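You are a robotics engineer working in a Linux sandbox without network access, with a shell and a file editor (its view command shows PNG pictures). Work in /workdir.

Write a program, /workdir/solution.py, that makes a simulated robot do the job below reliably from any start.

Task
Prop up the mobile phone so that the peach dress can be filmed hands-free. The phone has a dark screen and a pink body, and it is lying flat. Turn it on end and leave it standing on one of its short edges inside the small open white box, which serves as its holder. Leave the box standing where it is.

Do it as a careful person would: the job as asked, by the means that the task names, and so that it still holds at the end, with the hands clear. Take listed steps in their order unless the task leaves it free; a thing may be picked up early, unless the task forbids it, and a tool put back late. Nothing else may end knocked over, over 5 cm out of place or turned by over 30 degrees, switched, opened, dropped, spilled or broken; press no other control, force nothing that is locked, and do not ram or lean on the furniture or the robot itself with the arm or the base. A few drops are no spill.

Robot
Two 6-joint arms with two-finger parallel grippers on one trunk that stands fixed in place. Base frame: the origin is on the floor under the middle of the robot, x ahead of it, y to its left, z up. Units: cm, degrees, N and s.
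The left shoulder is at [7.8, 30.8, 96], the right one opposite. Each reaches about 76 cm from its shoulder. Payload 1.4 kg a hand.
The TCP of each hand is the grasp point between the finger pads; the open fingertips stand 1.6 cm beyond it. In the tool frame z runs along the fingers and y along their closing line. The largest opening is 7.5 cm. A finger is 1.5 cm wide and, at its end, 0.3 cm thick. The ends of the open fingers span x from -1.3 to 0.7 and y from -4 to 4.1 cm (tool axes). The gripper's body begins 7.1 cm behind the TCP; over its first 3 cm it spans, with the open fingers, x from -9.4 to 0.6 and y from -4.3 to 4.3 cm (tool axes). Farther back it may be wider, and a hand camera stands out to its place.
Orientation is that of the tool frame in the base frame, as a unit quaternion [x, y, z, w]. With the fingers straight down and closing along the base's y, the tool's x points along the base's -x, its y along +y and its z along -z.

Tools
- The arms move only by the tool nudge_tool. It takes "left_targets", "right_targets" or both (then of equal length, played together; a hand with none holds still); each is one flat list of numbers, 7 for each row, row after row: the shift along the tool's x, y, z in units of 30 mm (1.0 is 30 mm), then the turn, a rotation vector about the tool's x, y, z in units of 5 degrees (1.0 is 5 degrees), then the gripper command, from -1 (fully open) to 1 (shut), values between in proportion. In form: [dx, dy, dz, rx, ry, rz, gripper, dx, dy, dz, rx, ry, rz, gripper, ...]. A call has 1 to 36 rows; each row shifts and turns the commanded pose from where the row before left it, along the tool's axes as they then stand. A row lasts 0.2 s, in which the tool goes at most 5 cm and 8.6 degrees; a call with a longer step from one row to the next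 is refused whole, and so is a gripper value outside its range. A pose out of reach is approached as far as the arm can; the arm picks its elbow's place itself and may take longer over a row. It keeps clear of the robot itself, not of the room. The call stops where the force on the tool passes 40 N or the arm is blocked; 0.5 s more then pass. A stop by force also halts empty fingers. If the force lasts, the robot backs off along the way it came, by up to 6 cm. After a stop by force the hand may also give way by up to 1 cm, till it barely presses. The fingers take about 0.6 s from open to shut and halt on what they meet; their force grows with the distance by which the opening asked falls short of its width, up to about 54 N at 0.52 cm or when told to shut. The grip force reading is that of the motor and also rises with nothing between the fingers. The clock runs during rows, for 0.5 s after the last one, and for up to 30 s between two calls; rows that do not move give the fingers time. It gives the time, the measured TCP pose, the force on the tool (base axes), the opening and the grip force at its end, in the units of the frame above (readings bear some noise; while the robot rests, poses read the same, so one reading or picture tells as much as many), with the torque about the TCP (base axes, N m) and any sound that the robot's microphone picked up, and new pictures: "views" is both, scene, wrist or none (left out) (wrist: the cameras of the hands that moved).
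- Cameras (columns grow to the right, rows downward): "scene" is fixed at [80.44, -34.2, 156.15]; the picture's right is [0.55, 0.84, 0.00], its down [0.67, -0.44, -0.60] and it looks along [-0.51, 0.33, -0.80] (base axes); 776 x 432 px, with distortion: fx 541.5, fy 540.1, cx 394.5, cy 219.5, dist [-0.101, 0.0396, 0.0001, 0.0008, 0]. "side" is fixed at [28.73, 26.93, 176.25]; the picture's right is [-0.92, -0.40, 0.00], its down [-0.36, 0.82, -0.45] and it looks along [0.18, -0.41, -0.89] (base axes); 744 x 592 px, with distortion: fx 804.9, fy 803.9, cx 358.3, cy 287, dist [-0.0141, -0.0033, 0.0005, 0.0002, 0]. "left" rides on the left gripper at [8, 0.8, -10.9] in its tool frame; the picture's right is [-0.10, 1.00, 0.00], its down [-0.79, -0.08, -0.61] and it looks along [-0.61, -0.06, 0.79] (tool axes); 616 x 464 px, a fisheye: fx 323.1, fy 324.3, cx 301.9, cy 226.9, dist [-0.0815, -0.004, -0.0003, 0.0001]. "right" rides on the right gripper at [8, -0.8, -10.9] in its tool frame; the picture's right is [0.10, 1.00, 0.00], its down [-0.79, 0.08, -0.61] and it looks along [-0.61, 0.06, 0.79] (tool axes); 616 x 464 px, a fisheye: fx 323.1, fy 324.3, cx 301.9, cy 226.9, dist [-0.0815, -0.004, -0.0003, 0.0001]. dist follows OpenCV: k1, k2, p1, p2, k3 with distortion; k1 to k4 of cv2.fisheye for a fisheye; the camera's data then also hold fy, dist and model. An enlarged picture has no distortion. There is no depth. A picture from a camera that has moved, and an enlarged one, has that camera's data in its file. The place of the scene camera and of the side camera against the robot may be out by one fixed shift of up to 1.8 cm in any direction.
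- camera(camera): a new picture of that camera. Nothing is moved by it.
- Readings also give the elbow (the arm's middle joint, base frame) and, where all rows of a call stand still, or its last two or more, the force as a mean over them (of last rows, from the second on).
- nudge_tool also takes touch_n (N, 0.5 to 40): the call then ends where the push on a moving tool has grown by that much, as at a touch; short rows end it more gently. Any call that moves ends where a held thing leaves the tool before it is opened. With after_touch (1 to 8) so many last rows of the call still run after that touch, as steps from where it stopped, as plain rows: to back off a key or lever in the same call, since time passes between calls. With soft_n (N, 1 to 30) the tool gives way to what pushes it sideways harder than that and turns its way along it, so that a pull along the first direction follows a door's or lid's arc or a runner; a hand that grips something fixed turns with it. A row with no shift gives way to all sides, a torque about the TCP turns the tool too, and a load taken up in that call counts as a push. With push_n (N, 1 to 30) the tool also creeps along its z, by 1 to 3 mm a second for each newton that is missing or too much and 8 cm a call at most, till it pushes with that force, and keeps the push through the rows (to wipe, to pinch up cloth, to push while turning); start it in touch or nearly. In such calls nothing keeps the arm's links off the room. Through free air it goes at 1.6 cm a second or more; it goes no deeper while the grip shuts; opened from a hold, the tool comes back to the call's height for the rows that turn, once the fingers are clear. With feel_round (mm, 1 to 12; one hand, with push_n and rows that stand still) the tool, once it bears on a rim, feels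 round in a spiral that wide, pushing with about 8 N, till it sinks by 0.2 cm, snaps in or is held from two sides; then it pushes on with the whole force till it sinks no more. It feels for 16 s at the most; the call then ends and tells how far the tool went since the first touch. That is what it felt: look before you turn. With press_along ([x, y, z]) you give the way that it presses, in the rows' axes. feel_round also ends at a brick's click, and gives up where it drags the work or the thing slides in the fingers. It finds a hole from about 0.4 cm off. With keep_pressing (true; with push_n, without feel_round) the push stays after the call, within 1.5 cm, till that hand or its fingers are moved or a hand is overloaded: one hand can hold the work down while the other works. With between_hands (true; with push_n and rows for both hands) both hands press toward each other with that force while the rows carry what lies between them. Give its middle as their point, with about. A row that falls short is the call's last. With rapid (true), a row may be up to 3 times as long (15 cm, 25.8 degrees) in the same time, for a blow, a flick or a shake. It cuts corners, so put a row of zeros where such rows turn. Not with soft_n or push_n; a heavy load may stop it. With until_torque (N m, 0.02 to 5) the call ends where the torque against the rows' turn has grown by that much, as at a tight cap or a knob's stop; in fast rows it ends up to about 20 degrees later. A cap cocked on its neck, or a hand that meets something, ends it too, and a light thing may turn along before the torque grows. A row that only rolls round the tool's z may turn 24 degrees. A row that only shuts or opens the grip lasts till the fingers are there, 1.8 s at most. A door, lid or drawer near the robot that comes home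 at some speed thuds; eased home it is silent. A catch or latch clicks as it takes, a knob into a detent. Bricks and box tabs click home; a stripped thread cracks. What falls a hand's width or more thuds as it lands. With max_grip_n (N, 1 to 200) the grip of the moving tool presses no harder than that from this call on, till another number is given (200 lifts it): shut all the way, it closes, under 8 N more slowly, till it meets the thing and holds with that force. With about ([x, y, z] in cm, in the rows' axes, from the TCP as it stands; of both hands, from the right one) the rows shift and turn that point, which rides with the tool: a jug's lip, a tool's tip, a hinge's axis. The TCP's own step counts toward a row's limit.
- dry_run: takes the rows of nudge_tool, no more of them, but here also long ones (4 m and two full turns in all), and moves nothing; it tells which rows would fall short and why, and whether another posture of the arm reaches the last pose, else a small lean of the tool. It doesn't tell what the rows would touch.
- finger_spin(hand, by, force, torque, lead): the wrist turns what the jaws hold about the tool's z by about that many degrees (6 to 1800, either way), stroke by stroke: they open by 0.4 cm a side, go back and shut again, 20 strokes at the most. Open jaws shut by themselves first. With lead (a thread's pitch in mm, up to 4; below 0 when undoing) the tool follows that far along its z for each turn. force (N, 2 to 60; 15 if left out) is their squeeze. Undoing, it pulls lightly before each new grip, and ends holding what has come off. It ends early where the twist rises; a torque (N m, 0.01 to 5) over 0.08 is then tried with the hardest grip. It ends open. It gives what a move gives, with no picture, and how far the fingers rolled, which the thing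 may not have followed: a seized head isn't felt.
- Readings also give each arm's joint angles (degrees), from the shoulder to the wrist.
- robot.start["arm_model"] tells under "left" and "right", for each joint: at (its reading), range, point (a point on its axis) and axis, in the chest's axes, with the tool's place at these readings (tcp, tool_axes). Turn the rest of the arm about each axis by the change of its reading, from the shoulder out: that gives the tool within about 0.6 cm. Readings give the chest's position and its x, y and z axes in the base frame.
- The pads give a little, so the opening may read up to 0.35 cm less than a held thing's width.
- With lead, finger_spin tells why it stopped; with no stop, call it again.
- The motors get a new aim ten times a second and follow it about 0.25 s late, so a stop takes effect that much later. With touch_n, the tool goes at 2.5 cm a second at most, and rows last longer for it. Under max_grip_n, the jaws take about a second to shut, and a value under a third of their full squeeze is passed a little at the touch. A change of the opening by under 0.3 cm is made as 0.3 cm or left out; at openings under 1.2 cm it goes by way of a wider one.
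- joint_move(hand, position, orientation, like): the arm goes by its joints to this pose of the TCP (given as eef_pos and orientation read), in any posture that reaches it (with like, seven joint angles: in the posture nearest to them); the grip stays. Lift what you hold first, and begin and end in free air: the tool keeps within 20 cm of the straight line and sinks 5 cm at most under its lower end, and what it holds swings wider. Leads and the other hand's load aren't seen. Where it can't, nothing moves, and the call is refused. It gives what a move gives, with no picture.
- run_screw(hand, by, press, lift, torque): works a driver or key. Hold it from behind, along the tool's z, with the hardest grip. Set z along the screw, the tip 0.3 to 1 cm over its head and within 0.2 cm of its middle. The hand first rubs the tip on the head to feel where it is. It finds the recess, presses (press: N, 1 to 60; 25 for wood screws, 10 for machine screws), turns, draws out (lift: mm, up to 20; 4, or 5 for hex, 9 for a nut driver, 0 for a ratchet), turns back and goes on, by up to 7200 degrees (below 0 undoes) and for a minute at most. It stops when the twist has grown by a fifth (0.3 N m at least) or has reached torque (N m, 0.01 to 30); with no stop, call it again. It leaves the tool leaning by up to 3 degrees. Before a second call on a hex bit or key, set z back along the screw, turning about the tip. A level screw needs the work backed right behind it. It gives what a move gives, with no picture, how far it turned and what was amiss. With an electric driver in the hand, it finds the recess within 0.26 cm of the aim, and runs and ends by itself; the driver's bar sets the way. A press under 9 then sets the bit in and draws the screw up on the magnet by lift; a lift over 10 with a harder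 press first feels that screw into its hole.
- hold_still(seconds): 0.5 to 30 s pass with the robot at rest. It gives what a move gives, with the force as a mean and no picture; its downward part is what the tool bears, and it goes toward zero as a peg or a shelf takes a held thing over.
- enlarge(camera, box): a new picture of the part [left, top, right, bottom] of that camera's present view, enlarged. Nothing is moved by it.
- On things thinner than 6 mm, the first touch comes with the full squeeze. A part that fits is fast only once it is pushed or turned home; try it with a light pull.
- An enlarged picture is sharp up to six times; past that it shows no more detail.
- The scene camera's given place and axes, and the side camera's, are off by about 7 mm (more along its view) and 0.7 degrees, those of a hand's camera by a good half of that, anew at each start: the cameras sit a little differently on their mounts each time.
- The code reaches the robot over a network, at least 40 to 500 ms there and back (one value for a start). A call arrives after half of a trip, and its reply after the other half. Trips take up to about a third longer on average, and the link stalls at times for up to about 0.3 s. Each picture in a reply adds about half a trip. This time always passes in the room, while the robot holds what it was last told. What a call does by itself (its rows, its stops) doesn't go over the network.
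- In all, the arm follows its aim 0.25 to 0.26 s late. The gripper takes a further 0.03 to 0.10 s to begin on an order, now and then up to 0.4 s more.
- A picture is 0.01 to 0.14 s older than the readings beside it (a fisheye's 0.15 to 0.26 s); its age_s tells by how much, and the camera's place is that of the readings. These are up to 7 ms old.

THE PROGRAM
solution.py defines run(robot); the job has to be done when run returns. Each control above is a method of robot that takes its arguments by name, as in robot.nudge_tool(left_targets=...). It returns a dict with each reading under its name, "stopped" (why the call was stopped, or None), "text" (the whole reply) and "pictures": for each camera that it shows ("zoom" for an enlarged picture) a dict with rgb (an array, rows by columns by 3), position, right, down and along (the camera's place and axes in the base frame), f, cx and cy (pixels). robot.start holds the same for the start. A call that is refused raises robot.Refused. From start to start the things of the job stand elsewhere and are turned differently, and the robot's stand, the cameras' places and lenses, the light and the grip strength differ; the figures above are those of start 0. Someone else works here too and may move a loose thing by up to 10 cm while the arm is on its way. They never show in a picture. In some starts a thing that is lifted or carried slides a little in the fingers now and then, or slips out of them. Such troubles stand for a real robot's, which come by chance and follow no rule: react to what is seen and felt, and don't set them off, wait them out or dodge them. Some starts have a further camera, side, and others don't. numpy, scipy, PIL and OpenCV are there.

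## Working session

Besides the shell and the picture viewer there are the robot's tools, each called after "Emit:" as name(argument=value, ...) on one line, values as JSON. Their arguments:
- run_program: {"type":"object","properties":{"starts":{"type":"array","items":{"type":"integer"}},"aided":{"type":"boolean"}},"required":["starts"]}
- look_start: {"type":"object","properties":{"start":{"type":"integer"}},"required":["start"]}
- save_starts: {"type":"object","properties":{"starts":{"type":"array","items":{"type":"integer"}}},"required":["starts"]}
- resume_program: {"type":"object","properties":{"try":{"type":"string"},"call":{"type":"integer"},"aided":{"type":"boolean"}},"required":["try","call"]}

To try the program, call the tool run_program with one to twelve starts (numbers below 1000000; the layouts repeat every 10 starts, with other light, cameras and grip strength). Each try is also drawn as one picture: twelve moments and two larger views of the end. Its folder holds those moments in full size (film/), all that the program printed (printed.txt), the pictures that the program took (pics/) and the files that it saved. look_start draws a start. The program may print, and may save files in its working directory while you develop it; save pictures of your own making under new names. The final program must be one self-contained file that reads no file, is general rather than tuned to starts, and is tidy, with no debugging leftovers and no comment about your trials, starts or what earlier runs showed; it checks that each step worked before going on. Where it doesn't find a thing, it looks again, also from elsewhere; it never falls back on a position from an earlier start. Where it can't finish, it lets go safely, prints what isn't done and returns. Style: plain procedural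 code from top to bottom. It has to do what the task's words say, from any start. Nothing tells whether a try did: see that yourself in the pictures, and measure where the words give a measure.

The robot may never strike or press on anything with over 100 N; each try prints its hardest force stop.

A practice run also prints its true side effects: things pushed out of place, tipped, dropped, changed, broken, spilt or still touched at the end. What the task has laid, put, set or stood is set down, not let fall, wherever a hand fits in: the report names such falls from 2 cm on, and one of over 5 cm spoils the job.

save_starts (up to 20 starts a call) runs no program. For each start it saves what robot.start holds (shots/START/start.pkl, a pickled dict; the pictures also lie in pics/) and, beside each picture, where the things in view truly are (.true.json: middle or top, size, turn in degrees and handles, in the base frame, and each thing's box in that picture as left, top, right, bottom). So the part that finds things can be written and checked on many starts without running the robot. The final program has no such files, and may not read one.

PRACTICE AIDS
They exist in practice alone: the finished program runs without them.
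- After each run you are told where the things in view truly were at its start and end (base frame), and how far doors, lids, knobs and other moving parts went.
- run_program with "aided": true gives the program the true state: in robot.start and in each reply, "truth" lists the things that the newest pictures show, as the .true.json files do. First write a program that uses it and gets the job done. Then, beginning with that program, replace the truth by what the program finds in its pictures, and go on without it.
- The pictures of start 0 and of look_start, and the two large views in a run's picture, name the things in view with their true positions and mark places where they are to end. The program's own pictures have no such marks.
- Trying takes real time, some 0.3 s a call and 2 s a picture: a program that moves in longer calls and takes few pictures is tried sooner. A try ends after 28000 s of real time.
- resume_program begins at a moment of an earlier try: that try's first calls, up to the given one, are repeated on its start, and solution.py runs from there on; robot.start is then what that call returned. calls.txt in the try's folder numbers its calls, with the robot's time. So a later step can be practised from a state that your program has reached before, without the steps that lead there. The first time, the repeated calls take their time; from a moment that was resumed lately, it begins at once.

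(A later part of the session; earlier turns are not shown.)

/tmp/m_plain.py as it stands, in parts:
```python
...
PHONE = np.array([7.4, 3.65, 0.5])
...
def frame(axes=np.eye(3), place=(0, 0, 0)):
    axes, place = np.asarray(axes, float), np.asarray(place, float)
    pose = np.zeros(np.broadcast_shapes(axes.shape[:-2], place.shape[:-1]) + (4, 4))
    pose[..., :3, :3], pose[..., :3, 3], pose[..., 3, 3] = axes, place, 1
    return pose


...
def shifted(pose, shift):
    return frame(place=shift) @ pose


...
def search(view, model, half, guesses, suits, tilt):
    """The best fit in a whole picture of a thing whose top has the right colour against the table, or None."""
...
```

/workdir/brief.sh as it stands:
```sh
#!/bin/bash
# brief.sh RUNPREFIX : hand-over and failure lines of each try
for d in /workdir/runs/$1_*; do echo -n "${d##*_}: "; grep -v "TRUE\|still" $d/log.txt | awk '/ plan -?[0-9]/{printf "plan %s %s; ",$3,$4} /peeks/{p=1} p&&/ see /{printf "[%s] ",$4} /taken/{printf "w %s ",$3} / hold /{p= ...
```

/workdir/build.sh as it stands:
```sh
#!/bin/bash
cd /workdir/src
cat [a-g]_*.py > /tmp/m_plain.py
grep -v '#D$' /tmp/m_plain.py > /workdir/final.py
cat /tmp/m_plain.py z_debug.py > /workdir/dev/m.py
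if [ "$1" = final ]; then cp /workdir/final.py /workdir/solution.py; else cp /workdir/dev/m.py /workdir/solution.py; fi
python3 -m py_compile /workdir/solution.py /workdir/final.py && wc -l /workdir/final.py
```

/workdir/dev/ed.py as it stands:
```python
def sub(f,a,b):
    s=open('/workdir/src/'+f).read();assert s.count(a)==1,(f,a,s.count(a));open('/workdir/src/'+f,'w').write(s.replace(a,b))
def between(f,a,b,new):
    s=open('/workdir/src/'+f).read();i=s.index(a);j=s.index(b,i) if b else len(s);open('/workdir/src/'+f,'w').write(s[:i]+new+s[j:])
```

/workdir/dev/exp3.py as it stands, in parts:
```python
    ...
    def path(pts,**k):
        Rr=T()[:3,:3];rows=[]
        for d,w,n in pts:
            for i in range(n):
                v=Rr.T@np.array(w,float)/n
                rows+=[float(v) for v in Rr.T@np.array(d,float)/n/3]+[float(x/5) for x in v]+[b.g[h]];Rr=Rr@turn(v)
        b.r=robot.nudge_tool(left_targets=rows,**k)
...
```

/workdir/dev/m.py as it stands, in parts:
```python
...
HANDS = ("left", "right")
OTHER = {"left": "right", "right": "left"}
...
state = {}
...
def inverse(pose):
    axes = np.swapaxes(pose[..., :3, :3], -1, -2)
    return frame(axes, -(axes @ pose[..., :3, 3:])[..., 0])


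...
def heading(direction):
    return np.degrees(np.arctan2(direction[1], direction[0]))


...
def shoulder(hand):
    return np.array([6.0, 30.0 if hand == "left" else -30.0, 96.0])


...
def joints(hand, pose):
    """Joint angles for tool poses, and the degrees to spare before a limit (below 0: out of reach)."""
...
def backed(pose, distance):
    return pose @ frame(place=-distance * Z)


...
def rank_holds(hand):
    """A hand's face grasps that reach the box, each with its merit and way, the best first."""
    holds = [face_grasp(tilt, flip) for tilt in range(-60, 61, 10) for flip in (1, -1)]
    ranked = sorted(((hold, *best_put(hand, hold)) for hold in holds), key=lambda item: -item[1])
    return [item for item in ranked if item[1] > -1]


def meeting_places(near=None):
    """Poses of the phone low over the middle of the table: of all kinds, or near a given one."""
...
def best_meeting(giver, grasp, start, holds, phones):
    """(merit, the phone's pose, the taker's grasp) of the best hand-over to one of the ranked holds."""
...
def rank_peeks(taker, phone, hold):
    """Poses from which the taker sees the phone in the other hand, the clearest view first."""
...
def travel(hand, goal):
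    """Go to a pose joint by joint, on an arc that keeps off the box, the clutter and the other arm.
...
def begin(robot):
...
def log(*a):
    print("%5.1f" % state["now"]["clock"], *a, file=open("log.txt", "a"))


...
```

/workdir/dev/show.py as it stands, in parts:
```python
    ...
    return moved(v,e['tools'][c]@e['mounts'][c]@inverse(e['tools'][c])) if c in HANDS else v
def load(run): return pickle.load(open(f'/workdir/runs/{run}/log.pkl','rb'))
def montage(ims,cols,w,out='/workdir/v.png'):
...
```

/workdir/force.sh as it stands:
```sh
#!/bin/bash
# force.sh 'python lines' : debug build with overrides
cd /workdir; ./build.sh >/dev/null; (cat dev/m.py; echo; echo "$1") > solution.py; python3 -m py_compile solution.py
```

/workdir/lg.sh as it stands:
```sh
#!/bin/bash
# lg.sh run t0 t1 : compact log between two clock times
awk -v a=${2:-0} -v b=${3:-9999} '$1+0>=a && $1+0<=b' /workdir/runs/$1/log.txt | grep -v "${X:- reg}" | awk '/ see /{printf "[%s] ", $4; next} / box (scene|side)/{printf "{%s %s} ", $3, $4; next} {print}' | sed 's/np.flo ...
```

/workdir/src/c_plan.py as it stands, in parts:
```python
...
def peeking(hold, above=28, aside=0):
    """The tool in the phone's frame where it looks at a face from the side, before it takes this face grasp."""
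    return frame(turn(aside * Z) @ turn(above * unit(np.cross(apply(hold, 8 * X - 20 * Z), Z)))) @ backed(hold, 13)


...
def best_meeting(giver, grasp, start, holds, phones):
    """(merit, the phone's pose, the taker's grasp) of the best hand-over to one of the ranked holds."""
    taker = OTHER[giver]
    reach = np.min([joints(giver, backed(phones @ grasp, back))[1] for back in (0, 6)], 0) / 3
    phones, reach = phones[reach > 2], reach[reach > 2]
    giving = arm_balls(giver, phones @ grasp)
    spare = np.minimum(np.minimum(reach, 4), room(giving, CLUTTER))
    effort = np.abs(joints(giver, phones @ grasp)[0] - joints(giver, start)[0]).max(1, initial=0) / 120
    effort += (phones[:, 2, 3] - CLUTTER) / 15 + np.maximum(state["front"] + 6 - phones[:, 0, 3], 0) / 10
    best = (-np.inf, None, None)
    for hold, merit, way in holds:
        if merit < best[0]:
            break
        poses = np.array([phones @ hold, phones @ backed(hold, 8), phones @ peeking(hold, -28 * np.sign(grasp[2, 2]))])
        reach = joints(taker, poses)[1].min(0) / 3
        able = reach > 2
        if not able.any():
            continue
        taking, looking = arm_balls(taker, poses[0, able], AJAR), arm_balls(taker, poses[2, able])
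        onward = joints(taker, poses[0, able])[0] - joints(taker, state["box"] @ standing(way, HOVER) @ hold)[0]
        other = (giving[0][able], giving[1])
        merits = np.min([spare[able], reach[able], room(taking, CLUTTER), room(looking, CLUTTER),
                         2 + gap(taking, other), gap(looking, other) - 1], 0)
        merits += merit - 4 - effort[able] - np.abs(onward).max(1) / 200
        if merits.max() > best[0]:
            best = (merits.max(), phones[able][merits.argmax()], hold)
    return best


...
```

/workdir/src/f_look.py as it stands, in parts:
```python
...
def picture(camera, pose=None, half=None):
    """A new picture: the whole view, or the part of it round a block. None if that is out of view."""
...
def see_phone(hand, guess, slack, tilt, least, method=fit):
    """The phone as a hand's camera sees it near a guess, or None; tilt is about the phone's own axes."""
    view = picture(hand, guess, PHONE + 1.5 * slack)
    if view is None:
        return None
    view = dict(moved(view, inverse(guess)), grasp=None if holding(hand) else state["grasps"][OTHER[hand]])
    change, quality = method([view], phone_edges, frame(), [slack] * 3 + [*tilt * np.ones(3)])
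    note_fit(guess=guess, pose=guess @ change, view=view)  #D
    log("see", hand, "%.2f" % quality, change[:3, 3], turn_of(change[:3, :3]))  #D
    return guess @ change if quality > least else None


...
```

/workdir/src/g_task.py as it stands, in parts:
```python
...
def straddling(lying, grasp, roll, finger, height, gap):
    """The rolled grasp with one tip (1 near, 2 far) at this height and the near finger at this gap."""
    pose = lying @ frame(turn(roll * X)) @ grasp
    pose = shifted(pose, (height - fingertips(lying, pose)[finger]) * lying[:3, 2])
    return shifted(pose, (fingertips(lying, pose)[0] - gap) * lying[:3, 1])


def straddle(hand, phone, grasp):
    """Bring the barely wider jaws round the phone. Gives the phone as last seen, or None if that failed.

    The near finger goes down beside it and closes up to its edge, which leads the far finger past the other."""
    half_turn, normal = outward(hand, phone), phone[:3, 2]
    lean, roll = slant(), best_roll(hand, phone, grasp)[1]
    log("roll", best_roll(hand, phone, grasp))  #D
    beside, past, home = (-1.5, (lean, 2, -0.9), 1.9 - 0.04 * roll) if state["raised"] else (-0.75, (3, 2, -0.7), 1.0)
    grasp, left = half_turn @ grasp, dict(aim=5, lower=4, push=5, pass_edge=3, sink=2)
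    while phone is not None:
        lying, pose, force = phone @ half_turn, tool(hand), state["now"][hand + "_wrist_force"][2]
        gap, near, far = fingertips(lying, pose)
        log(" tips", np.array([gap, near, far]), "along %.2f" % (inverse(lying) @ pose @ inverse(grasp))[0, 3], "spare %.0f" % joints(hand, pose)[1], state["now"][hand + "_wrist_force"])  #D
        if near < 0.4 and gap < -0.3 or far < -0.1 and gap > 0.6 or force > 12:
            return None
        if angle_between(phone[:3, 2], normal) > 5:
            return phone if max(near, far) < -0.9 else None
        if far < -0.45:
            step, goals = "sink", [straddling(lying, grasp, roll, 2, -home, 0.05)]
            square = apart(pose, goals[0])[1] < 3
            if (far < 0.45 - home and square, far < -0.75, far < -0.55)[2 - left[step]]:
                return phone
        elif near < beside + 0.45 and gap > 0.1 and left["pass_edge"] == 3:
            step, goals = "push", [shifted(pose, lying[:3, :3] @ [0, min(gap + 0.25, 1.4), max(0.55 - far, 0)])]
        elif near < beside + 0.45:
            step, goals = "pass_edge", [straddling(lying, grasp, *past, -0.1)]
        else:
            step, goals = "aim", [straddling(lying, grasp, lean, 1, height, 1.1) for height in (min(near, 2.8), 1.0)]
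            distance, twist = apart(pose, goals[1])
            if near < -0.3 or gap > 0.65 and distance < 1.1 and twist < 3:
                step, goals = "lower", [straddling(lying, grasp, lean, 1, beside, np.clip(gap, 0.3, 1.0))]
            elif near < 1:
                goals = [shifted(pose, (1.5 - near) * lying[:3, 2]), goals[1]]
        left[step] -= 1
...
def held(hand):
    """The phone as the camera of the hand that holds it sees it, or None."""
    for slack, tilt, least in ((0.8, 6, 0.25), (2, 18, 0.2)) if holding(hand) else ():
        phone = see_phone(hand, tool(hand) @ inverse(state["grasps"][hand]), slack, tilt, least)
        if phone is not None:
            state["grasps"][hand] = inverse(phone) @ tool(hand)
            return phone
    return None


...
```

```bash
cd /workdir/dev; python3 - <<'E'
from ed import *
sub('f_look.py','''    """The phone as a hand's camera sees it near a guess, or None; tilt is about the phone's own axes."""
    view = picture(hand, guess, PHONE + 1.5 * slack)''','''    """The phone as a hand's camera sees it near a guess, or None; slack and tilt go by the phone's own axes."""
    slack, tilt = slack * np.ones(3), tilt * np.ones(3)
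    view = picture(hand, guess, PHONE + 1.5 * slack.max())''')
sub('f_look.py','''frame(), [slack] * 3 + [*tilt * np.ones(3)])''','''frame(), [*slack, *tilt])''')
sub('g_task.py','''((0.8, 6, 0.25), (2, 18, 0.2))''','''(((0.8, 0.8, 0.25), 6, 0.22), (2, 18, 0.2))''')
E
cd ..; X=' reg\|still\| box ' W=130 ./lg.sh 032_start70 40 135
```

```text
 40.1 FAILED the phone could not be picked up
 40.1 travel left 0.0 0 0 30
 47.0 TRUE phone [54.3, 6.8, 84.6] -87.0 0
 47.0 rel 0.08 centre [ 1.92 -0.08 2.78] true [ 11.08 -31.86 0.2 ] tilt 0 foot [ 0.81 -0.08 -4.54] up [ 0.15 -0. 0.99] moved [0. 0
 47.0 rel 0.12 centre [1.38 0.07 2.74] true [11.08 31.86 0.2 ] tilt 0 foot [ 0.36 0.04 -4.59] up [0.14 0.01 0.99] moved [0. 0. 0.]
 47.0 phone scene 0.52 [51.9 9.43 84.21] [ 0.02 -0.01 1. ] 93.0 [0.8 0.01]
 47.0 phone side 0.53 [53.92 8.49 83.47] [-0.01 -0.01 1. ] 93.0 [0.8 0.03]
 47.0 plan 0.1 left [-1. 0. 0.] [ 0.98 0. -0.17]
 56.7 travel left 0.0 0 0 23
 62.2 mount left 0.75 [-0.01 -0. 0.05] [-0.14 -0.06 0.04]
[0.47] 62.2 plan [-1. 0. 0.] [ 0.94 0. -0.34]
 62.2 roll ((2.2), np.int64(12))
 62.2 tips [5.65 7.72 9.88] along -11.06 spare 36 [-2.1, 1.0, -0.4]
[0.51] 69.0 tips [1.32 1.89 4.21] along 0.22 spare 33 [-0.6, 0.7, 2.0]
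[0.46] 71.8 tips [ 1.21 -1.64 0.63] along 0.52 spare 36 [-0.5, -0.1, 1.6]
[0.47] 73.7 tips [ 0.43 -2.03 0.25] along 0.63 spare 32 [-5.7, 2.5, -0.3]
[0.48] 75.4 tips [ 0.3 -2.01 0.13] along 0.71 spare 29 [-6.2, 1.9, -0.7]
 77.2 TRUE phone [55.1, 6.8, 84.6] -84.0 0
 77.2 TRUE glasses case [54.6, 6.1, 81.0] -86.0 0
[0.45] 77.2 tips [ 0.17 -1.49 0.67] along 0.80 spare 25 [-6.1, 2.8, -1.2]
[0.45] 78.7 tips [ 0.15 -1.44 0.73] along 0.85 spare 24 [-7.5, 2.1, -0.6]
 80.2 TRUE phone [55.7, 6.8, 84.6] -81.0 0
 80.2 TRUE glasses case [55.3, 6.1, 81.0] -83.0 0
[0.46] 80.2 tips [ 0.14 -1.41 0.76] along 0.95 spare 22 [-6.8, 2.3, -0.8]
[0.46] 84.6 plan [-1. 0. 0.] [ 0.87 0. -0.5 ]
 84.6 roll ((2.466666666666667), np.int64(8))
 84.6 tips [3.48 5.75 7.97] along -9.29 spare 43 [4.8, -2.6, 1.1]
[0.50] 90.8 tips [1.17 2.34 4.76] along -0.25 spare 41 [-0.3, 0.6, 1.2]
[0.49] 92.7 tips [1.11 1.03 3.35] along 0.27 spare 39 [1.4, 0.3, 1.3]
[0.46] 95.2 tips [ 1.31 -1.42 0.89] along 0.26 spare 43 [-0.5, -0.5, 2.4]
[0.45] 97.2 tips [ 0.44 -1.95 0.33] along 0.33 spare 39 [-10.4, 4.3, -1.2]
[0.41] 98.9 tips [ 0.32 -1.9 0.28] along 0.40 spare 36 [-6.6, 2.1, -0.1]
100.7 TRUE phone [56.1, 6.8, 84.6] -79.0 0
100.7 TRUE glasses case [55.7, 6.1, 81.0] -81.0 0
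[0.43] 100.7 tips [ 0.26 -1.77 0.34] along 0.48 spare 33 [-7.2, 1.4, -0.6]
102.4 TRUE phone [56.6, 6.8, 84.6] -76.0 0
102.4 TRUE glasses case [56.3, 6.1, 81.0] -78.0 0
[0.43] 102.4 tips [ 0.17 -1.47 0.65] along 0.47 spare 30 [-7.0, 1.2, -1.4]
104.0 TRUE phone [57.1, 6.9, 84.6] -74.0 0
104.0 TRUE glasses case [56.8, 6.2, 81.0] -77.0 0
[0.45] 104.0 tips [ 0.12 -1.37 0.79] along 0.51 spare 28 [-6.1, 2.5, -0.4]
[0.47] 108.4 plan [-1. 0. 0.] [ 0.87 0. -0.5 ]
108.4 roll ((2.4535294103998435), np.int64(8))
108.4 tips [2.76 4.64 6.86] along -10.29 spare 50 [3.9, -2.7, 0.8]
[0.48] 114.9 tips [1.09 2.56 5.02] along -0.12 spare 36 [-0.3, 0.9, 2.0]
[0.48] 116.8 tips [1.01 1.22 3.59] along 0.05 spare 34 [-0.4, -0.7, 2.3]
[0.44] 119.4 tips [ 1.24 -1.57 0.75] along 0.08 spare 37 [0.1, 0.0, 2.5]
[0.45] 121.3 tips [ 0.36 -1.98 0.32] along 0.27 spare 33 [-6.7, 2.5, -0.3]
[0.41] 123.0 tips [ 0.34 -1.98 0.21] along 0.31 spare 30 [-5.9, 1.5, -0.4]
124.8 TRUE phone [57.6, 7.0, 84.6] -71.0 0
124.8 TRUE glasses case [57.3, 6.3, 81.0] -74.0 0
[0.43] 124.8 tips [ 0.21 -1.64 0.53] along 0.40 spare 27 [-7.6, 2.0, 0.1]
126.3 TRUE phone [58.0, 7.1, 84.6] -69.0 0
126.3 TRUE glasses case [57.8, 6.4, 81.0] -72.0 0
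[0.44] 126.3 tips [ 0.17 -1.54 0.66] along 0.49 spare 25 [-6.9, 2.6, -1.1]
127.8 TRUE phone [58.4, 7.3, 84.6] -67.0 0
127.8 TRUE glasses case [58.2, 6.6, 81.0] -70.0 0
[0.43] 127.8 tips [ 0.13 -1.48 0.74] along 0.56 spare 23 [-7.5, 2.1, -1.2]
132.2 FAILED the phone could not be picked up
132.2 travel left -0.2 3 0 23
```

```bash
cd /workdir; python3 - <<'E'
import glob,re
for f in sorted(glob.glob('runs/02[1-8]_*/log.txt')+glob.glob('runs/03[02]_*/log.txt')):
    seqs=[];cur=None
    for l in open(f):
        if ' roll ' in l: 
            cur=[];seqs.append([re.search(r'int64\((\d+)',l).group(1),cur,'x'])
        elif ' tips ' in l and cur is not None:
            g,n,fa=map(float,re.search(r'\[(.*?)\]',l).group(1).split())
            if n<-0.3 and fa>-0.45: cur.append(g)
        elif ' shut ' in l: seqs[-1][2]='ok'
    s=[x for x in seqs if len(x[1])>3 or x[2]=='x']
    if s: print(f.split('/')[1],[(a,b,c) for a,b,c in s][:4])
E
```

```text
021_start44 [('18', [1.41, 0.39, -0.04, 0.14], 'ok')]
021_start45 [('12', [1.34, 0.21, 0.01, 0.11], 'ok')]
022_start0 [('8', [1.61, 0.01, -0.22], 'x'), ('8', [0.79, 0.14, -0.02], 'x'), ('8', [0.91, 0.12, -0.01], 'x'), ('8', [1.22, 0.05], 'x')]
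022_start16 [('8', [1.23, 0.5, -0.05, 0.11], 'ok')]
022_start4 [('15', [1.72, 0.48, -0.02, 0.16], 'ok')]
022_start6 [('8', [1.11, -0.04, -0.13], 'x')]
023_start24 [('15', [1.76, 0.63, -0.03, 0.04], 'ok')]
023_start34 [('15', [1.77, 0.53, -0.03, 0.17], 'ok')]
026_start12 [('8', [1.09, 0.02, 0.2, 0.22, 0.21], 'x')]
027_start2 [('8', [1.24, 0.23, 0.0, -0.0], 'ok')]
027_start9 [('0', [1.03, 0.94, 0.0, 0.04], 'ok'), ('0', [], 'x'), ('0', [1.19, 0.62, 0.6, 0.01], 'ok')]
028_start54 [('15', [1.41, 0.59, -0.04, -0.01], 'ok')]
028_start55 [('12', [1.22, 0.11, 0.01, 0.03], 'ok')]
028_start58 [('12', [0.87, 0.16, 0.01, 0.07], 'ok')]
028_start59 [('8', [0.94, 0.23, 0.0, 0.19], 'ok')]
030_start64 [('0', [], 'x')]
030_start65 [('12', [1.39, 0.21, 0.0, 0.06], 'ok')]
030_start70 [('12', [1.38, 0.24, 0.0, 0.16], 'ok'), ('0', [1.48, 0.54, 0.43, 0.31, 0.13, 1.18], 'x'), ('0', [1.04, 0.18, 0.02, 0.01], 'ok')]
032_start64 [('15', [1.51, 0.34, -0.03, 0.09], 'ok')]
032_start70 [('12', [1.21, 0.43, 0.3, 0.17, 0.15, 0.14], 'x'), ('8', [1.31, 0.44, 0.32, 0.26, 0.17, 0.12], 'x'), ('8', [1.24, 0.36, 0.34, 0.21, 0.17, 0.13], 'x'), ('8', [1.6, 0.16, 0.18, 0.18, 0.15, 0.11], 'x')]
```

```bash
cd /workdir/dev; python3 - <<'E'
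from ed import *
sub('g_task.py','''    The near finger goes down beside it and closes up to its edge, which leads the far finger past the other."""''','''    The near finger goes down beside it and closes up to its edge, which leads the far finger past the other.
    If what the phone lies on stops the near fingertip, the jaws work higher up and flatter."""''')
sub('g_task.py','dict(aim=5, lower=4, push=5, pass_edge=3, sink=2)','dict(aim=5, lower=4, push=2, push_higher=2, pass_edge=3, sink=2)')
sub('g_task.py','''        elif near < beside + 0.45 and gap > 0.1 and left["pass_edge"] == 3:
            step, goals = "push", [shifted(pose, lying[:3, :3] @ [0, min(gap + 0.25, 1.4), max(0.55 - far, 0)])]
        elif near < beside + 0.45:
''','''        elif near < beside + 0.45 and gap > 0.1 and left["pass_edge"] == 3 and left["push"]:
            step, goals = "push", [shifted(pose, lying[:3, :3] @ [0, min(gap + 0.25, 1.4), max(0.55 - far, 0)])]
        elif near < beside + 0.45 and gap > 0.1 and left["pass_edge"] == 3 and left["push_higher"]:
            step, goals = "push_higher", [straddling(lying, grasp, lean, 1, -0.65, aim) for aim in (gap, -0.25)]
            beside, past = -0.75, (max(roll, 3), 2, -0.7)
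        elif near < beside + 0.45:
''')
E
cd ..; ./build.sh; awk '$2>38 && $2<50' runs/032_start70/calls.txt
```

```text
1226 /workdir/final.py
23 39.0 s nudge_tool
24 40.1 s hold_still
25 47.0 s nudge_tool
26 47.1 s camera
27 47.3 s camera
28 48.1 s enlarge
29 48.9 s enlarge
30 49.2 s enlarge
31 49.5 s enlarge
```

Emit:
run_program(starts=[70,44,64], aided=true)

```text
start 70: the program ran to its end; ended at 147 s after 97 calls; force stops 0; side effects: none; picture: runs/033_start70/film.png
truly, at the start (base frame, cm): phone middle [54.0, 6.0, 84.6], turned -90.0 degrees; small gift box top [44.9, -25.6, 80.3], turned -177.0 degrees; small gift box middle [44.9, -25.6, 84.8], turned -177.0 degrees; record key middle [54.0, 0.2, 85.2], slid to -0.0 (shut 0.0, open 0.2); glasses case lid middle [54.0, 6.0, 83.5], turned to -0.0 degrees (shut 0.0, open 105.0); tape dispenser middle [52.0, -41.0, 83.6], turned -90.0 degrees; glasses case middle [54.0, 6.0, 81.0], turned -90.0 degrees
truly, at the end (base frame, cm): phone middle [43.6, -25.2, 87.8], turned -9.0 degrees; small gift box top [44.8, -25.6, 80.3], turned -177.0 degrees; small gift box middle [44.8, -25.6, 84.8], turned -177.0 degrees; record key middle [45.1, -25.4, 82.1], slid to -0.0 (shut 0.0, open 0.2); tape dispenser middle [52.0, -41.0, 83.6], turned -90.0 degrees; glasses case lid middle [53.9, 6.1, 83.5], turned to -0.0 degrees (shut 0.0, open 105.0)
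truly, parts that move: record key slides from 0 (shut) to 2 (open) mm: -0 at the start, -0 to -0 on the way, -0 at the end; glasses case lid turns from 0 (shut) to 105 (open) degrees: -0 at the start, -0 to -0 on the way, -0 at the end; second bench drawer slides from 0 (shut) to 340 (open) mm: 0 at the start, 0 to 0 on the way, 0 at the end; third bench drawer slides from 0 (shut) to 340 (open) mm: -0 at the start, -0 to -0 on the way, -0 at the end
The phone stands in the box.

start 44: the program ran to its end; ended at 288 s after 164 calls; force stops 0; side effects: none; picture: runs/033_start44/film.png
truly, at the start (base frame, cm): phone middle [59.0, 11.0, 84.6], turned -90.0 degrees; small gift box top [52.8, -6.4, 80.3], turned 109.0 degrees; small gift box middle [52.8, -6.4, 84.8], turned 109.0 degrees; glasses case lid middle [59.0, 11.0, 83.5], turned to -0.0 degrees (shut 0.0, open 105.0); record key middle [59.0, 5.2, 85.2], slid to -0.0 (shut 0.0, open 0.2); glasses case middle [59.0, 11.0, 81.0], turned -90.0 degrees; tape dispenser middle [57.0, -36.0, 83.6], turned -90.0 degrees
truly, at the end (base frame, cm): phone middle [53.0, -5.3, 87.8], turned 111.0 degrees; small gift box top [52.8, -6.4, 80.3], turned 109.0 degrees; tape dispenser middle [57.0, -36.0, 83.6], turned -90.0 degrees; small gift box middle [52.8, -6.4, 84.8], turned 109.0 degrees
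truly, parts that move: glasses case lid turns from 0 (shut) to 105 (open) degrees: -0 at the start, -0 to -0 on the way, -0 at the end; record key slides from 0 (shut) to 2 (open) mm: -0 at the start, -0 to -0 on the way, -0 at the end; third bench drawer slides from 0 (shut) to 340 (open) mm: -0 at the start, -0 to -0 on the way, -0 at the end; second bench drawer slides from 0 (shut) to 340 (open) mm: 0 at the start, 0 to 0 on the way, 0 at the end
failed at 58
failed at 122
The phone stands in the box.

start 64: the program ran to its end; ended at 184 s after 129 calls; force stops 0; side effects: none; picture: runs/033_start64/film.png
truly, at the start (base frame, cm): phone middle [59.0, 11.0, 84.6], turned -90.0 degrees; small gift box top [52.8, -6.4, 80.3], turned 109.0 degrees; small gift box middle [52.8, -6.4, 84.8], turned 109.0 degrees; glasses case lid middle [59.0, 11.0, 83.5], turned to -0.0 degrees (shut 0.0, open 105.0); record key middle [59.0, 5.2, 85.2], slid to -0.0 (shut 0.0, open 0.2); glasses case middle [59.0, 11.0, 81.0], turned -90.0 degrees; tape dispenser middle [57.0, -36.0, 83.6], turned -90.0 degrees
truly, at the end (base frame, cm): phone middle [52.9, -5.2, 87.8], turned -81.0 degrees; small gift box top [52.8, -6.4, 80.3], turned 109.0 degrees; tape dispenser middle [57.0, -36.0, 83.6], turned -90.0 degrees; small gift box middle [52.8, -6.4, 84.8], turned 109.0 degrees; record key middle [53.1, -5.8, 82.0], slid to -0.0 (shut 0.0, open 0.2); glasses case lid middle [58.7, 11.3, 83.5], turned to -0.0 degrees (shut 0.0, open 105.0)
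truly, parts that move: glasses case lid turns from 0 (shut) to 105 (open) degrees: -0 at the start, -0 to -0 on the way, -0 at the end; record key slides from 0 (shut) to 2 (open) mm: -0 at the start, -0 to -0 on the way, -0 at the end; second bench drawer slides from 0 (shut) to 340 (open) mm: 0 at the start, 0 to 0 on the way, 0 at the end; third bench drawer slides from 0 (shut) to 340 (open) mm: -0 at the start, -0 to -0 on the way, -0 at the end
failed at 92
The phone stands in the box.
```

```bash
cd /workdir; ./brief.sh 033; X=' reg\|still\| box \| rel \|height' W=130 ./lg.sh 033_start44 40 200; echo; X=' reg\|still\| box \| rel \|height' W=130 ./lg.sh 033_start64 40 130
```

```text
start44: plan -2.5 left; STOP(left stopped in row 7 (left hand): the held thing left the t) FAIL@57.5 be passed to; plan -0.7 left; STOP(left stopped in row 5 (left hand): the held thing left the t) FAIL@122.0 be passed to; plan 0.1 left; [0.39] [0.43] [0.50] [0.41] [0.43] [0.45] w 1.05 [0.40] hold 5.08; STOP(left , approached as far as the arm can: row 11 (row 11: joi) put 3.7(180,-4); 
start64: plan -1.4 left; [0.36] [0.28] [0.34] STOP(right , approached as far as the arm can: row 3 (row 3: join) STOP(right , approached as far as the arm can: row 1 (row 1: join) [0.28] [0.37] STOP(right , approached as far as the arm can: row 4 (row 4: join) STOP(right , approached as far as the arm can: row 1 (row 1: join) [0.27] [0.45] STOP(right , approached as far as the arm can: row 5 (row 5: join) STOP(right , approached as far as the arm can: row 1 (row 1: join) FAIL@92.3 be passed to; [0.37] [0.29] [0.38] [0.55] [0.46] w 1.09 [0.32] hold 5.92; put 3.7(180,-4); 
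start70: plan 0.1 left; [0.35] [0.39] [0.37] [0.29] [0.33] [0.32] w 1.04 [0.29] hold 5.13; put 2.2(-12,-9); 
[0.30] 40.9 tips [ 0.08 -2.88 -0.59] along 0.32 spare 16 [-2.3, 0.2, 0.6]
[0.29] 43.4 tips [ 0.07 -2.91 -0.82] along 0.29 spare 13 [-4.4, -0.3, 1.3]
 45.7 shut 7.22
 49.0 TRUE phone [56.7, 12.0, 87.6] -89.0 4
[0.28] 49.0 meeting -0.5 [60.6 12.29 97.65] 60.0 -1.0
 49.0 travel left -0.3 3 0 21
 56.1 stopped left stopped in row 7 (left hand): the held thing left the tool; the commanded pose is now the measured one
 57.5 FAILED the phone could not be passed to the other hand
 57.5 travel left 0.0 0 0 26
 63.8 TRUE phone [57.1, 13.1, 84.6] -83.0 0
 63.8 phone scene 0.42 [57.73 12.45 82.98] [0.01 0.01 1. ] 97.0 [1.35 0.01]
 63.8 phone side 0.55 [57.99 11.77 83.89] [-0.01 0. 1. ] 96.0 [0.29 0.04]
 63.8 plan -0.7 left [1. 0. 0.] [ 0.94 0. -0.34]
 76.8 travel left 0.0 0 0 23
 82.5 mount left 0.82 [-0.04 -0.01 0.06] [-0.08 -0.04 -0.01]
[0.47] 82.5 plan [1. 0. 0.] [ 0.94 0. -0.34]
 82.5 roll ((2.2), np.int64(12))
 82.5 tips [ 3.31 7.27 10.16] along -8.41 spare 39 [-3.8, 1.9, -1.1]
[0.50] 90.0 tips [1.38 1.21 3.63] along 0.48 spare 28 [-0.2, 0.0, 2.1]
[0.45] 93.1 tips [ 1.71 -1.89 0.42] along 0.17 spare 30 [-1.0, 0.2, 2.1]
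[0.49] 95.8 tips [ 0.7 -2.16 0.12] along 0.17 spare 24 [-5.3, 1.1, 0.5]
[0.52] 98.3 tips [ 0.02 -1.96 0.27] along 0.12 spare 20 [-8.0, 0.9, -0.4]
100.7 TRUE phone [57.6, 13.1, 84.6] -83.0 0
[0.50] 100.7 tips [ 0. -2.64 -0.33] along 0.03 spare 21 [3.0, -0.5, 1.7]
[0.48] 103.1 tips [-0.02 -3.3 -0.95] along -0.02 spare 21 [-2.2, -0.8, 1.5]
106.8 TRUE phone [58.2, 13.1, 84.7] -84.0 2
106.8 TRUE glasses case [59.7, 11.1, 81.0] -90.0 0
[0.48] 106.8 tips [-0.01 -3.01 -0.97] along -0.01 spare 8 [-2.2, 0.2, 2.0]
109.5 shut 7.19
112.9 TRUE phone [55.0, 14.3, 87.9] -84.0 12
112.9 TRUE glasses case [59.3, 11.2, 81.0] -88.0 0
[0.48] 112.9 meeting 0.6 [59.58 6.46 98.25] -50.0 1.0
112.9 travel left -1.8 3 0 43
120.7 stopped left stopped in row 5 (left hand): the held thing left the tool; the commanded pose is now the measured one
122.0 FAILED the phone could not be passed to the other hand
122.0 travel left 0.0 0 0 24
127.9 TRUE phone [52.9, 14.8, 80.5] -78.0 0
127.9 phone scene 0.38 [53.57 14.06 79.03] [0. 0.01 1. ] 102.0 [1.61 0.05]
127.9 phone side 0.42 [53.8 13.52 79.81] [-0.01 0. 1. ] 101.0 [0.86 0.02]
127.9 plan 0.1 left [1. 0. 0.] [ 0.94 0. -0.34]
140.7 travel left 0.0 0 0 22
146.2 TRUE glasses case [61.8, 11.5, 81.0] -91.0 0
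146.2 mount left 0.66 [-0.01 -0. 0. ] [-0.05 -0.07 -0. ]
[0.48] 146.2 plan [1. 0. 0.] [ 0.94 0. -0.34]
146.2 roll ((3.0), np.int64(0))
146.2 tips [3. 7.76 9.85] along -8.44 spare 43 [-2.7, 0.4, -0.6]
[0.48] 153.7 tips [1.72 0.74 2.23] along 0.40 spare 43 [-0.1, 0.2, 1.5]
[0.45] 156.3 tips [ 1.95 -0.92 0.38] along 0.14 spare 42 [-6.1, 1.0, 1.3]
[0.45] 158.9 tips [ 1.52 -0.92 0.12] along 0.20 spare 35 [-6.2, 0.1, 1.9]
[0.50] 161.6 tips [ 0.03 -0.9 0.22] along 0.22 spare 29 [-5.8, 0.5, 2.1]
164.7 TRUE phone [53.6, 14.9, 80.5] -79.0 0
[0.49] 164.7 tips [ 0.02 -0.93 -0.38] along 0.12 spare 18 [-7.9, 0.6, 1.1]
[0.49] 167.0 tips [ 0.02 -0.94 -0.52] along 0.15 spare 16 [-6.7, 0.3, 2.3]
[0.48] 170.0 tips [ 0.02 -0.95 -0.91] along 0.13 spare 9 [-2.9, -0.8, 2.8]
172.1 shut 7.25
175.6 TRUE phone [51.0, 16.3, 84.4] -80.0 2
[0.47] 175.6 meeting 1.3 [52.53 15.15 99.35] 50.0 -1.0
175.6 travel left 0.0 0 0 20
186.9 TRUE phone [51.6, 14.7, 99.6] -8.0 15
[0.42] 186.9 peeks [(2.5, 20, 0), (2.4, 28, 20), (2.1, 28, 0)]
186.9 travel right 0.0 0 0 41
197.8 mount right 0.63 [ 0.07 -0.19 0.35] [ 0.21 -0.05 -0.09]
[0.39] [0.43] 197.8 peeks [(2.5, 20, 0), (2.4, 28, 20), (2.2, 28, 0)]
197.8 travel right 1.1 0 0 7

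 41.2 TRUE phone [57.1, 12.2, 87.8] -89.0 4
[0.29] 41.2 meeting -0.8 [59.52 12.29 97.65] 60.0 -1.0
 41.2 travel left -0.3 3 0 22
 50.5 TRUE phone [58.1, 12.1, 98.8] -22.0 10
[0.27] 50.5 peeks [(0.0, 28, 20), (-0.3, 20, 0), (-0.5, 20, 20)]
 50.5 travel right 0.0 0 0 39
 59.9 mount right 0.77 [0.14 0.08 0.4 ] [ 0.3 -0.1 -0.16]
[0.36] [0.28] 59.9 peeks [(-0.2, 28, 20), (-0.4, 20, 0), (-0.5, 20, 20)]
 59.9 travel right -0.6 6 6 8
 64.7 mount right 0.72 [-0.01 0.01 0.01] [ 0.11 -0.1 -0.04]
[0.34] 68.1 stopped right , approached as far as the arm can: row 3 (row 3: joint 4 at its end (1 is at the shoulder); short by 0.
 70.0 stopped right , approached as far as the arm can: row 1 (row 1: joint 4 at its end (1 is at the shoulder); short by 0.8 cm a
[0.28] 72.2 peeks [(-0.1, 28, 20), (-0.5, 20, 20), (-0.5, 20, 0)]
 72.2 travel right -1.2 3 0 7
 74.6 mount right 0.72 [-0. 0. 0.] [ 0.02 -0.1 0.01]
[0.37] 77.9 stopped right , approached as far as the arm can: row 4 (row 4: joint 4 at its end (1 is at the shoulder); short by 0.
 79.7 stopped right , approached as far as the arm can: row 1 (row 1: joint 4 at its end (1 is at the shoulder); short by 0.9 cm a
[0.27] 81.9 peeks [(-0.1, 28, 20), (-0.5, 20, 20), (-0.5, 20, 0)]
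 81.9 travel right -0.9 0 0 8
 84.5 mount right 0.70 [-0.01 0.01 0.01] [ 0.01 -0.05 0.09]
[0.45] 88.2 stopped right , approached as far as the arm can: row 5 (row 5: joint 4 at its end (1 is at the shoulder); short by 0.
 90.1 stopped right , approached as far as the arm can: row 1 (row 1: joint 4 at its end (1 is at the shoulder); short by 0.9 cm a
 92.3 FAILED the phone could not be passed to the other hand
 92.3 travel right -0.5 6 0 45
[0.28] 102.7 meeting -0.3 [59.52 12.29 97.65] 60.0 -1.0
102.7 travel left 6.2 0 0 3
108.1 TRUE phone [58.2, 11.9, 99.3] -22.0 11
[0.28] 108.1 peeks [(-0.2, 28, 20), (-0.4, 20, 0), (-0.5, 20, 20)]
108.1 travel right 0.0 0 0 39
117.4 mount right 0.78 [ 0.01 -0.01 -0.03] [ 0.04 -0.04 0.02]
[0.37] [0.29] 117.4 peeks [(-0.4, 20, 0), (-0.4, 28, 20), (-0.5, 20, 20)]
117.4 travel right -0.3 0 6 5
121.8 mount right 0.72 [-0.01 0. 0.02] [ 0.05 -0.06 0.02]
[0.38] [0.55] 129.2 TRUE phone [59.5, 14.1, 100.2] -21.0 14
[0.46] 129.2 aside 0.29 [-8.0, -10.1, 0.9]
```

```bash
cd /workdir; cat dev/off2.py; grep -c "approached" runs/0{21,28,30,32,33}_*/log.txt | grep -v ":0"; diff /tmp/src_v17/c_plan.py src/c_plan.py; grep -n "front" /tmp/src_v17/*.py
```

```text
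# offline: carry arcs for the saved starts
import os
exec(open('off1.py').read().split('for s in range')[0])
for s in range(int(sys.argv[1]),int(sys.argv[2])):
    ST=pickle.load(open(f'/workdir/shots/{s}/start.pkl','rb'));out.clear()
    begin(types.SimpleNamespace(start=ST))
    phone=survey(True);state['front']=phone[0,3]-8;mer,h,g=best_pick(phone,HANDS)
    pose=shifted(rolled(h,phone,g,best_roll(h,phone,g)[1]),6.5*Z);g=inverse(shifted(phone,6.5*Z))@pose
    def put_tool(hh,p,op): state['now'].update({hh+'_eef_pos':p[:3,3],hh+'_orientation':Rotation.from_matrix(p[:3,:3]).as_quat(),hh+'_opening':op})
    put_tool(h,pose,7.25);state['grasps'][h]=g;put_tool(OTHER[h],frame(np.diag([-1,1,-1]),[27,1.25*shoulder(OTHER[h])[1],101]),7.5)
    holds=rank_holds(OTHER[h]);me=best_meeting(h,g,pose,holds,meeting_places())[1];mm,me,hold=best_meeting(h,g,pose,holds,np.r_[[me],meeting_places(me)])
    got=[];m.follow=lambda hand,poses,**k:got.append(np.array(poses))
    travel(h,me@g);ph=got[0]@inverse(g)
    corners=apply(ph,np.array(list(itertools.product((-1,1),(-1,1),(0,))))*PHONE)[...,2].min(1)
    b=arm_balls(h,got[0]);low=(b[0][...,2]-b[1]).min(1)
    print(s,g[0,3].round(),'%.1f'%(mm+float(os.environ.get('K',0))*max(state['front']+6-me[0,3],0)),heading(-hold[:3,2]).round(),out[-1][7:],'centre z',ph[::4,2,3].round(),'x min %.0f'%(ph[:,0,3].min()-phone[0,3]),'corner min %.1f hand min %.1f'%(corners.min(),low.min()))
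runs/021_start49/log.txt:1
runs/028_start54/log.txt:1
runs/028_start59/log.txt:1
runs/030_start64/log.txt:1
runs/030_start68/log.txt:1
runs/030_start69/log.txt:1
runs/033_start44/log.txt:1
runs/033_start64/log.txt:6
78c78
<     random, front = np.random.default_rng(0), state["front"]
---
>     random, front = np.random.default_rng(0), max(state["front"], 44)
99c99
<     effort += (phones[:, 2, 3] - CLUTTER) / 15
---
>     effort += (phones[:, 2, 3] - CLUTTER) / 15 + np.maximum(state["front"] + 6 - phones[:, 0, 3], 0) / 10
/tmp/src_v17/c_plan.py:78:    random, front = np.random.default_rng(0), state["front"]
/tmp/src_v17/c_plan.py:81:        places = random.uniform([front, -12, CLUTTER], [front + 8, 12, CLUTTER + 16], (12000, 3))
/tmp/src_v17/c_plan.py:85:    places[:, 0] = np.maximum(places[:, 0], front)
/tmp/src_v17/f_look.py:190:            travel(hand, best_watch(hand, np.array([state["front"] + 6, aside, TABLE]), X, [tool(OTHER[hand])]))
/tmp/src_v17/g_task.py:248:                 missed=[], floor=CLUTTER, front=46)
/tmp/src_v17/g_task.py:266:                state["front"] = max(phone[0, 3] - 8, 44)
```

```bash
cd /workdir; grep -h "approached" runs/0{21,28,30}_*/log.txt | cut -c1-200; for r in 021_start44 028_start54 030_start64 030_start74; do grep "meeting\|peeks" runs/$r/log.txt | head -4 | cut -c1-110; done; cat dev/off1.py
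```

```text
 79.7 stopped left , approached as far as the arm can: row 13 (row 13: joint 4 at its end (1 is at the shoulder); short by 0.7 cm and 0.0 degrees)
 81.1 stopped left , approached as far as the arm can: row 11 (row 11: joint 4 at its end (1 is at the shoulder); short by 0.4 cm and 2.0 degrees)
 77.9 stopped left , approached as far as the arm can: row 12 (row 12: joint 4 at its end (1 is at the shoulder); short by 0.5 cm and 0.0 degrees)
228.2 stopped left , approached as far as the arm can: row 8 (row 8: joint 4 at its end (1 is at the shoulder); short by 0.4 cm and 0.0 degrees)
190.8 stopped right , approached as far as the arm can: row 12 (row 12: joint 4 at its end (1 is at the shoulder); short by 1.1 cm and 0.0 degrees)
 70.2 stopped left , approached as far as the arm can: row 12 (row 12: joint 4 at its end (1 is at the shoulder); short by 0.9 cm and 0.0 degrees)
 44.5 meeting -0.2 [52.95 14.43 92.6 ] 60.0 -1.0
 97.0 meeting -0.4 [51.61  6.98 97.62] -60.0 1.0
112.9 peeks [(2.5, 20, 0), (2.0, 20, -20), (1.9, 28, 0)]
137.2 peeks [(2.5, 20, 0), (2.0, 20, -20), (1.9, -28, 0)]
 40.6 meeting -0.5 [52.91 14.43 92.6 ] 60.0 -1.0
 49.4 peeks [(-0.2, 20, 0), (-0.3, 28, 20), (-0.6, 20, 20)]
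 58.3 peeks [(-0.2, 20, 0), (-0.3, 28, 20), (-0.6, 20, 20)]
 36.4 meeting -0.4 [51.87 14.43 92.6 ] 60.0 -1.0
 46.2 peeks [(-0.6, 20, 20), (-0.9, 20, 0), (-3.4, 28, 0)]
 55.6 peeks [(-0.6, 20, 0), (-1.3, 20, 20), (-2.2, 28, 0)]
196.8 meeting 0.8 [50.87 11.08 93.57] -60.0 1.0
 47.6 meeting -0.2 [51.3  14.43 92.6 ] 60.0 -1.0
 59.1 peeks [(0.0, 28, 20), (-0.4, 20, 0), (-0.6, 20, 20)]
 69.7 peeks [(0.0, 28, 0), (-0.3, 28, 20), (-0.4, 20, 0)]
# offline survey + plan on saved starts (zoom emulated from the whole picture)
from m import *
import m,pickle,json,glob,time,sys,types
def fake_picture(camera,pose=None,half=None): return dict(ST['pictures'][camera],rgb=ST['pictures'][camera]['rgb']*state['gains'][camera])
m.picture=fake_picture;m.note_fit=lambda **k:None;out=[]
m.log=lambda *a:out.append(' '.join(str(x) for x in a))
for s in range(int(sys.argv[1]),int(sys.argv[2])):
    ST=pickle.load(open(f'/workdir/shots/{s}/start.pkl','rb'));out.clear()
    begin(types.SimpleNamespace(start=ST))
    t=time.time();phone=survey(True);t1=time.time();state['front']=max(phone[0,3]-8,44);mer,h,g=best_pick(phone,HANDS)
    print(s,[o.split()[2] for o in out],len(state['dress']),state['box'][:2,3].round(1),phone[:3,3].round(1),heading(phone[:3,0]).round(),'%.1f'%mer,h,g[0,3],np.degrees(np.arcsin(-g[0,2])).round(),best_roll(h,phone,g)[1],'%.1f %.1f'%(t1-t,time.time()-t1))
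```

```bash
cd /workdir/dev; cat > off3.py <<'E'
# offline: meetings for the grasps logged in runs, with the taker's spare
from show import *
import m,glob,os,sys,types
out=[]
m.log=lambda *a:out.append(' '.join(str(x) for x in a))
def put_tool(hh,p,op): state['now'].update({hh+'_eef_pos':p[:3,3],hh+'_orientation':Rotation.from_matrix(p[:3,:3]).as_quat(),hh+'_opening':op})
for d in sorted(sum([glob.glob('/workdir/runs/'+p) for p in sys.argv[1:]],[]),key=lambda d:d[-1]):
    run=os.path.basename(d);L=load(run);s=int(run.split('start')[1])
    ST=pickle.load(open(f'/workdir/shots/{s%10}/start.pkl','rb'))
    begin(types.SimpleNamespace(start=ST))
    e=next((e for e in L if e['cam'] in HANDS and e['grasps'][e['cam']] is not None),None)
    if e is None: continue
    h=e['cam'];g=e['grasps'][h];pose=e['tools'][h];state['box']=e['box']
    first=next(f['pose'] for x in L for f in x.get('fits',[]) if not f.get('box'))
    state['front']=first[0,3]-8
    put_tool(h,pose,7.25);state['grasps'][h]=g;t=OTHER[h];put_tool(t,frame(np.diag([-1,1,-1]),[27,1.25*shoulder(t)[1],101]),7.5)
    holds=rank_holds(t);me=best_meeting(h,g,pose,holds,meeting_places())[1]
    if me is None: print(run,'none');continue
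    mm,me,hold=best_meeting(h,g,pose,holds,np.r_[[me],meeting_places(me)])
    got=[];m.follow=lambda hand,poses,**k:got.append(np.array(poses))
    travel(h,me@g);ph=got[0]@inverse(g);arc=out[-1][7:];rank_peeks(t,me,hold)
    print(run[4:],h[0],'%.1f'%mm,me[:3,3].round(),'up %.1f'%me[2,0],heading(-hold[:3,2]).round(),arc[-11:],'zmax %.0f'%ph[:,2,3].max(),'xmin %.0f'%(ph[:,0,3].min()-first[0,3]),'giver %.0f'%joints(h,me@g)[1],'taker',np.array([joints(t,me@backed(hold,b))[1] for b in (0,6.5,11)]).round(),out[-1][8:12])
E
python3 off3.py '028_*' '030_start64' '030_start74' '033_*'
```

```text
start60 l -0.2 [53. 10. 93.] up -0.0 40.0 -1.1 6 0 25 zmax 96 xmin -1 giver 17 taker [56. 55. 51.] 2.5,
start70 l 0.6 [50. 15. 93.] up 0.1 40.0 -0.6 6 0 28 zmax 96 xmin -2 giver 45 taker [59. 58. 58.] 2.5,
start61 l 1.7 [50. 11. 96.] up 0.6 -40.0 -0.6 6 0 39 zmax 98 xmin -6 giver 26 taker [49. 46. 38.] 2.9,
start62 l 0.9 [53.  7. 98.] up 0.9 -60.0 -0.3 3 0 43 zmax 98 xmin -4 giver 17 taker [68. 62. 55.] 2.5,
start53 l 0.4 [52.  7. 97.] up 0.9 -60.0 -0.3 3 0 44 zmax 98 xmin -6 giver 18 taker [68. 64. 58.] 2.5,
start54 l -0.7 [61. 12. 98.] up -0.1 60.0 -0.3 3 0 22 zmax 98 xmin -2 giver 32 taker [25. 15.  7.] -0.2
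start64 l -0.7 [60. 12. 98.] up -0.1 60.0 -0.3 3 0 22 zmax 98 xmin -0 giver 35 taker [25. 14.  6.] 0.0,
start74 l -0.1 [58. 12. 93.] up 0.2 60.0 -1.1 3 0 23 zmax 94 xmin -2 giver 8 taker [23. 22. 21.] -0.1
start64 l -0.6 [60. 12. 98.] up -0.1 60.0 -0.3 3 0 21 zmax 98 xmin -1 giver 36 taker [25. 14.  6.] 0.0,
start44 l -0.4 [61. 12. 98.] up -0.1 60.0 -0.3 3 0 22 zmax 98 xmin -2 giver 31 taker [25. 15.  7.] -0.1
start55 l 0.8 [53.  7. 97.] up 0.8 -50.0 -0.6 6 0 45 zmax 99 xmin -7 giver 19 taker [60. 69. 63.] 2.5,
start56 l 1.6 [54. 14. 93.] up 0.0 40.0 -0.3 3 0 29 zmax 94 xmin -1 giver 62 taker [55. 71. 63.] 1.4,
start57 l 1.2 [48. 14. 96.] up 0.5 -40.0 -0.6 6 0 37 zmax 97 xmin -5 giver 26 taker [41. 38. 38.] 2.9,
start58 l 1.0 [53. 12. 97.] up 0.7 -60.0 -0.6 6 0 42 zmax 99 xmin -7 giver 28 taker [46. 42. 41.] 2.9,
start59 l 1.1 [46.  7. 93.] up 0.2 60.0 -0.3 3 0 21 zmax 94 xmin -2 giver 18 taker [27. 27. 28.] 1.1,
```

```bash
cd /workdir/dev; python3 - <<'E'
from ed import *
sub('c_plan.py','np.maximum(state["front"] + 6 - phones[:, 0, 3], 0) / 10','np.maximum(min(state["front"] + 6, 52) - phones[:, 0, 3], 0) / 10')
sub('c_plan.py','''        poses = np.array([phones @ hold, phones @ backed(hold, 8), phones @ peeking(hold, -28 * np.sign(grasp[2, 2]))])
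''','''        poses = phones @ np.array([hold, backed(hold, 11), peeking(hold, -28 * np.sign(grasp[2, 2]))])[:, None]
''')
E
cd ..; ./build.sh; cd dev; python3 off3.py '028_*' '030_start64' '030_start74' '033_*'
```

```text
1226 /workdir/final.py
start60 l -0.2 [53. 10. 93.] up -0.0 40.0 -1.1 6 0 25 zmax 96 xmin -1 giver 17 taker [56. 55. 51.] 2.5,
start70 l 0.6 [50. 15. 93.] up 0.1 40.0 -0.6 6 0 28 zmax 96 xmin -2 giver 45 taker [59. 58. 58.] 2.5,
start61 l 1.7 [50. 11. 96.] up 0.6 -40.0 -0.6 6 0 39 zmax 98 xmin -6 giver 26 taker [49. 46. 38.] 2.9,
start62 l 0.9 [53.  7. 98.] up 0.9 -60.0 -0.3 3 0 43 zmax 98 xmin -4 giver 17 taker [68. 62. 55.] 2.5,
start53 l 0.4 [52.  7. 97.] up 0.9 -60.0 -0.3 3 0 44 zmax 98 xmin -6 giver 18 taker [68. 64. 58.] 2.5,
start54 l -0.5 [53. 14. 93.] up 0.3 60.0 -0.6 6 0 22 zmax 96 xmin -7 giver 32 taker [40. 36. 33.] -0.2
start64 l -0.4 [52. 14. 93.] up 0.3 60.0 -0.6 6 0 23 zmax 96 xmin -7 giver 33 taker [40. 35. 32.] 0.0,
start74 l -0.1 [53.  9. 93.] up 0.3 60.0 -1.2 3 0 22 zmax 94 xmin -6 giver 10 taker [30. 30. 29.] -0.1
start64 l -0.4 [52. 14. 93.] up 0.3 60.0 -0.6 6 0 22 zmax 96 xmin -7 giver 36 taker [40. 35. 32.] 0.0,
start44 l -0.2 [53. 14. 93.] up 0.3 60.0 -0.6 6 0 22 zmax 96 xmin -7 giver 30 taker [40. 36. 33.] -0.1
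start55 l 0.8 [53.  7. 97.] up 0.8 -50.0 -0.6 6 0 45 zmax 99 xmin -7 giver 19 taker [60. 69. 63.] 2.5,
start56 l 1.6 [54. 14. 93.] up 0.0 40.0 -0.3 3 0 29 zmax 94 xmin -1 giver 62 taker [55. 71. 63.] 1.4,
start57 l 1.2 [48. 14. 96.] up 0.5 -40.0 -0.6 6 0 37 zmax 97 xmin -5 giver 26 taker [41. 38. 38.] 2.9,
start58 l 1.0 [53. 12. 97.] up 0.7 -60.0 -0.6 6 0 42 zmax 99 xmin -7 giver 28 taker [46. 42. 41.] 2.9,
start59 l 1.1 [46.  7. 93.] up 0.2 60.0 -0.3 3 0 21 zmax 94 xmin -2 giver 18 taker [27. 27. 28.] 1.1,
```

```bash
cd /workdir; cat > dev/resume_ov.txt <<'E'
_begin = begin
def begin(robot):
    pics = {}
    for c in ("scene", "side", "left", "right"):
        try: pics.update(robot.camera(camera=c)["pictures"])
        except robot.Refused: pass
    robot.start["pictures"] = pics
    _begin(robot)
E
./force.sh "$(cat dev/resume_ov.txt)"
```

```text
(no output)
```

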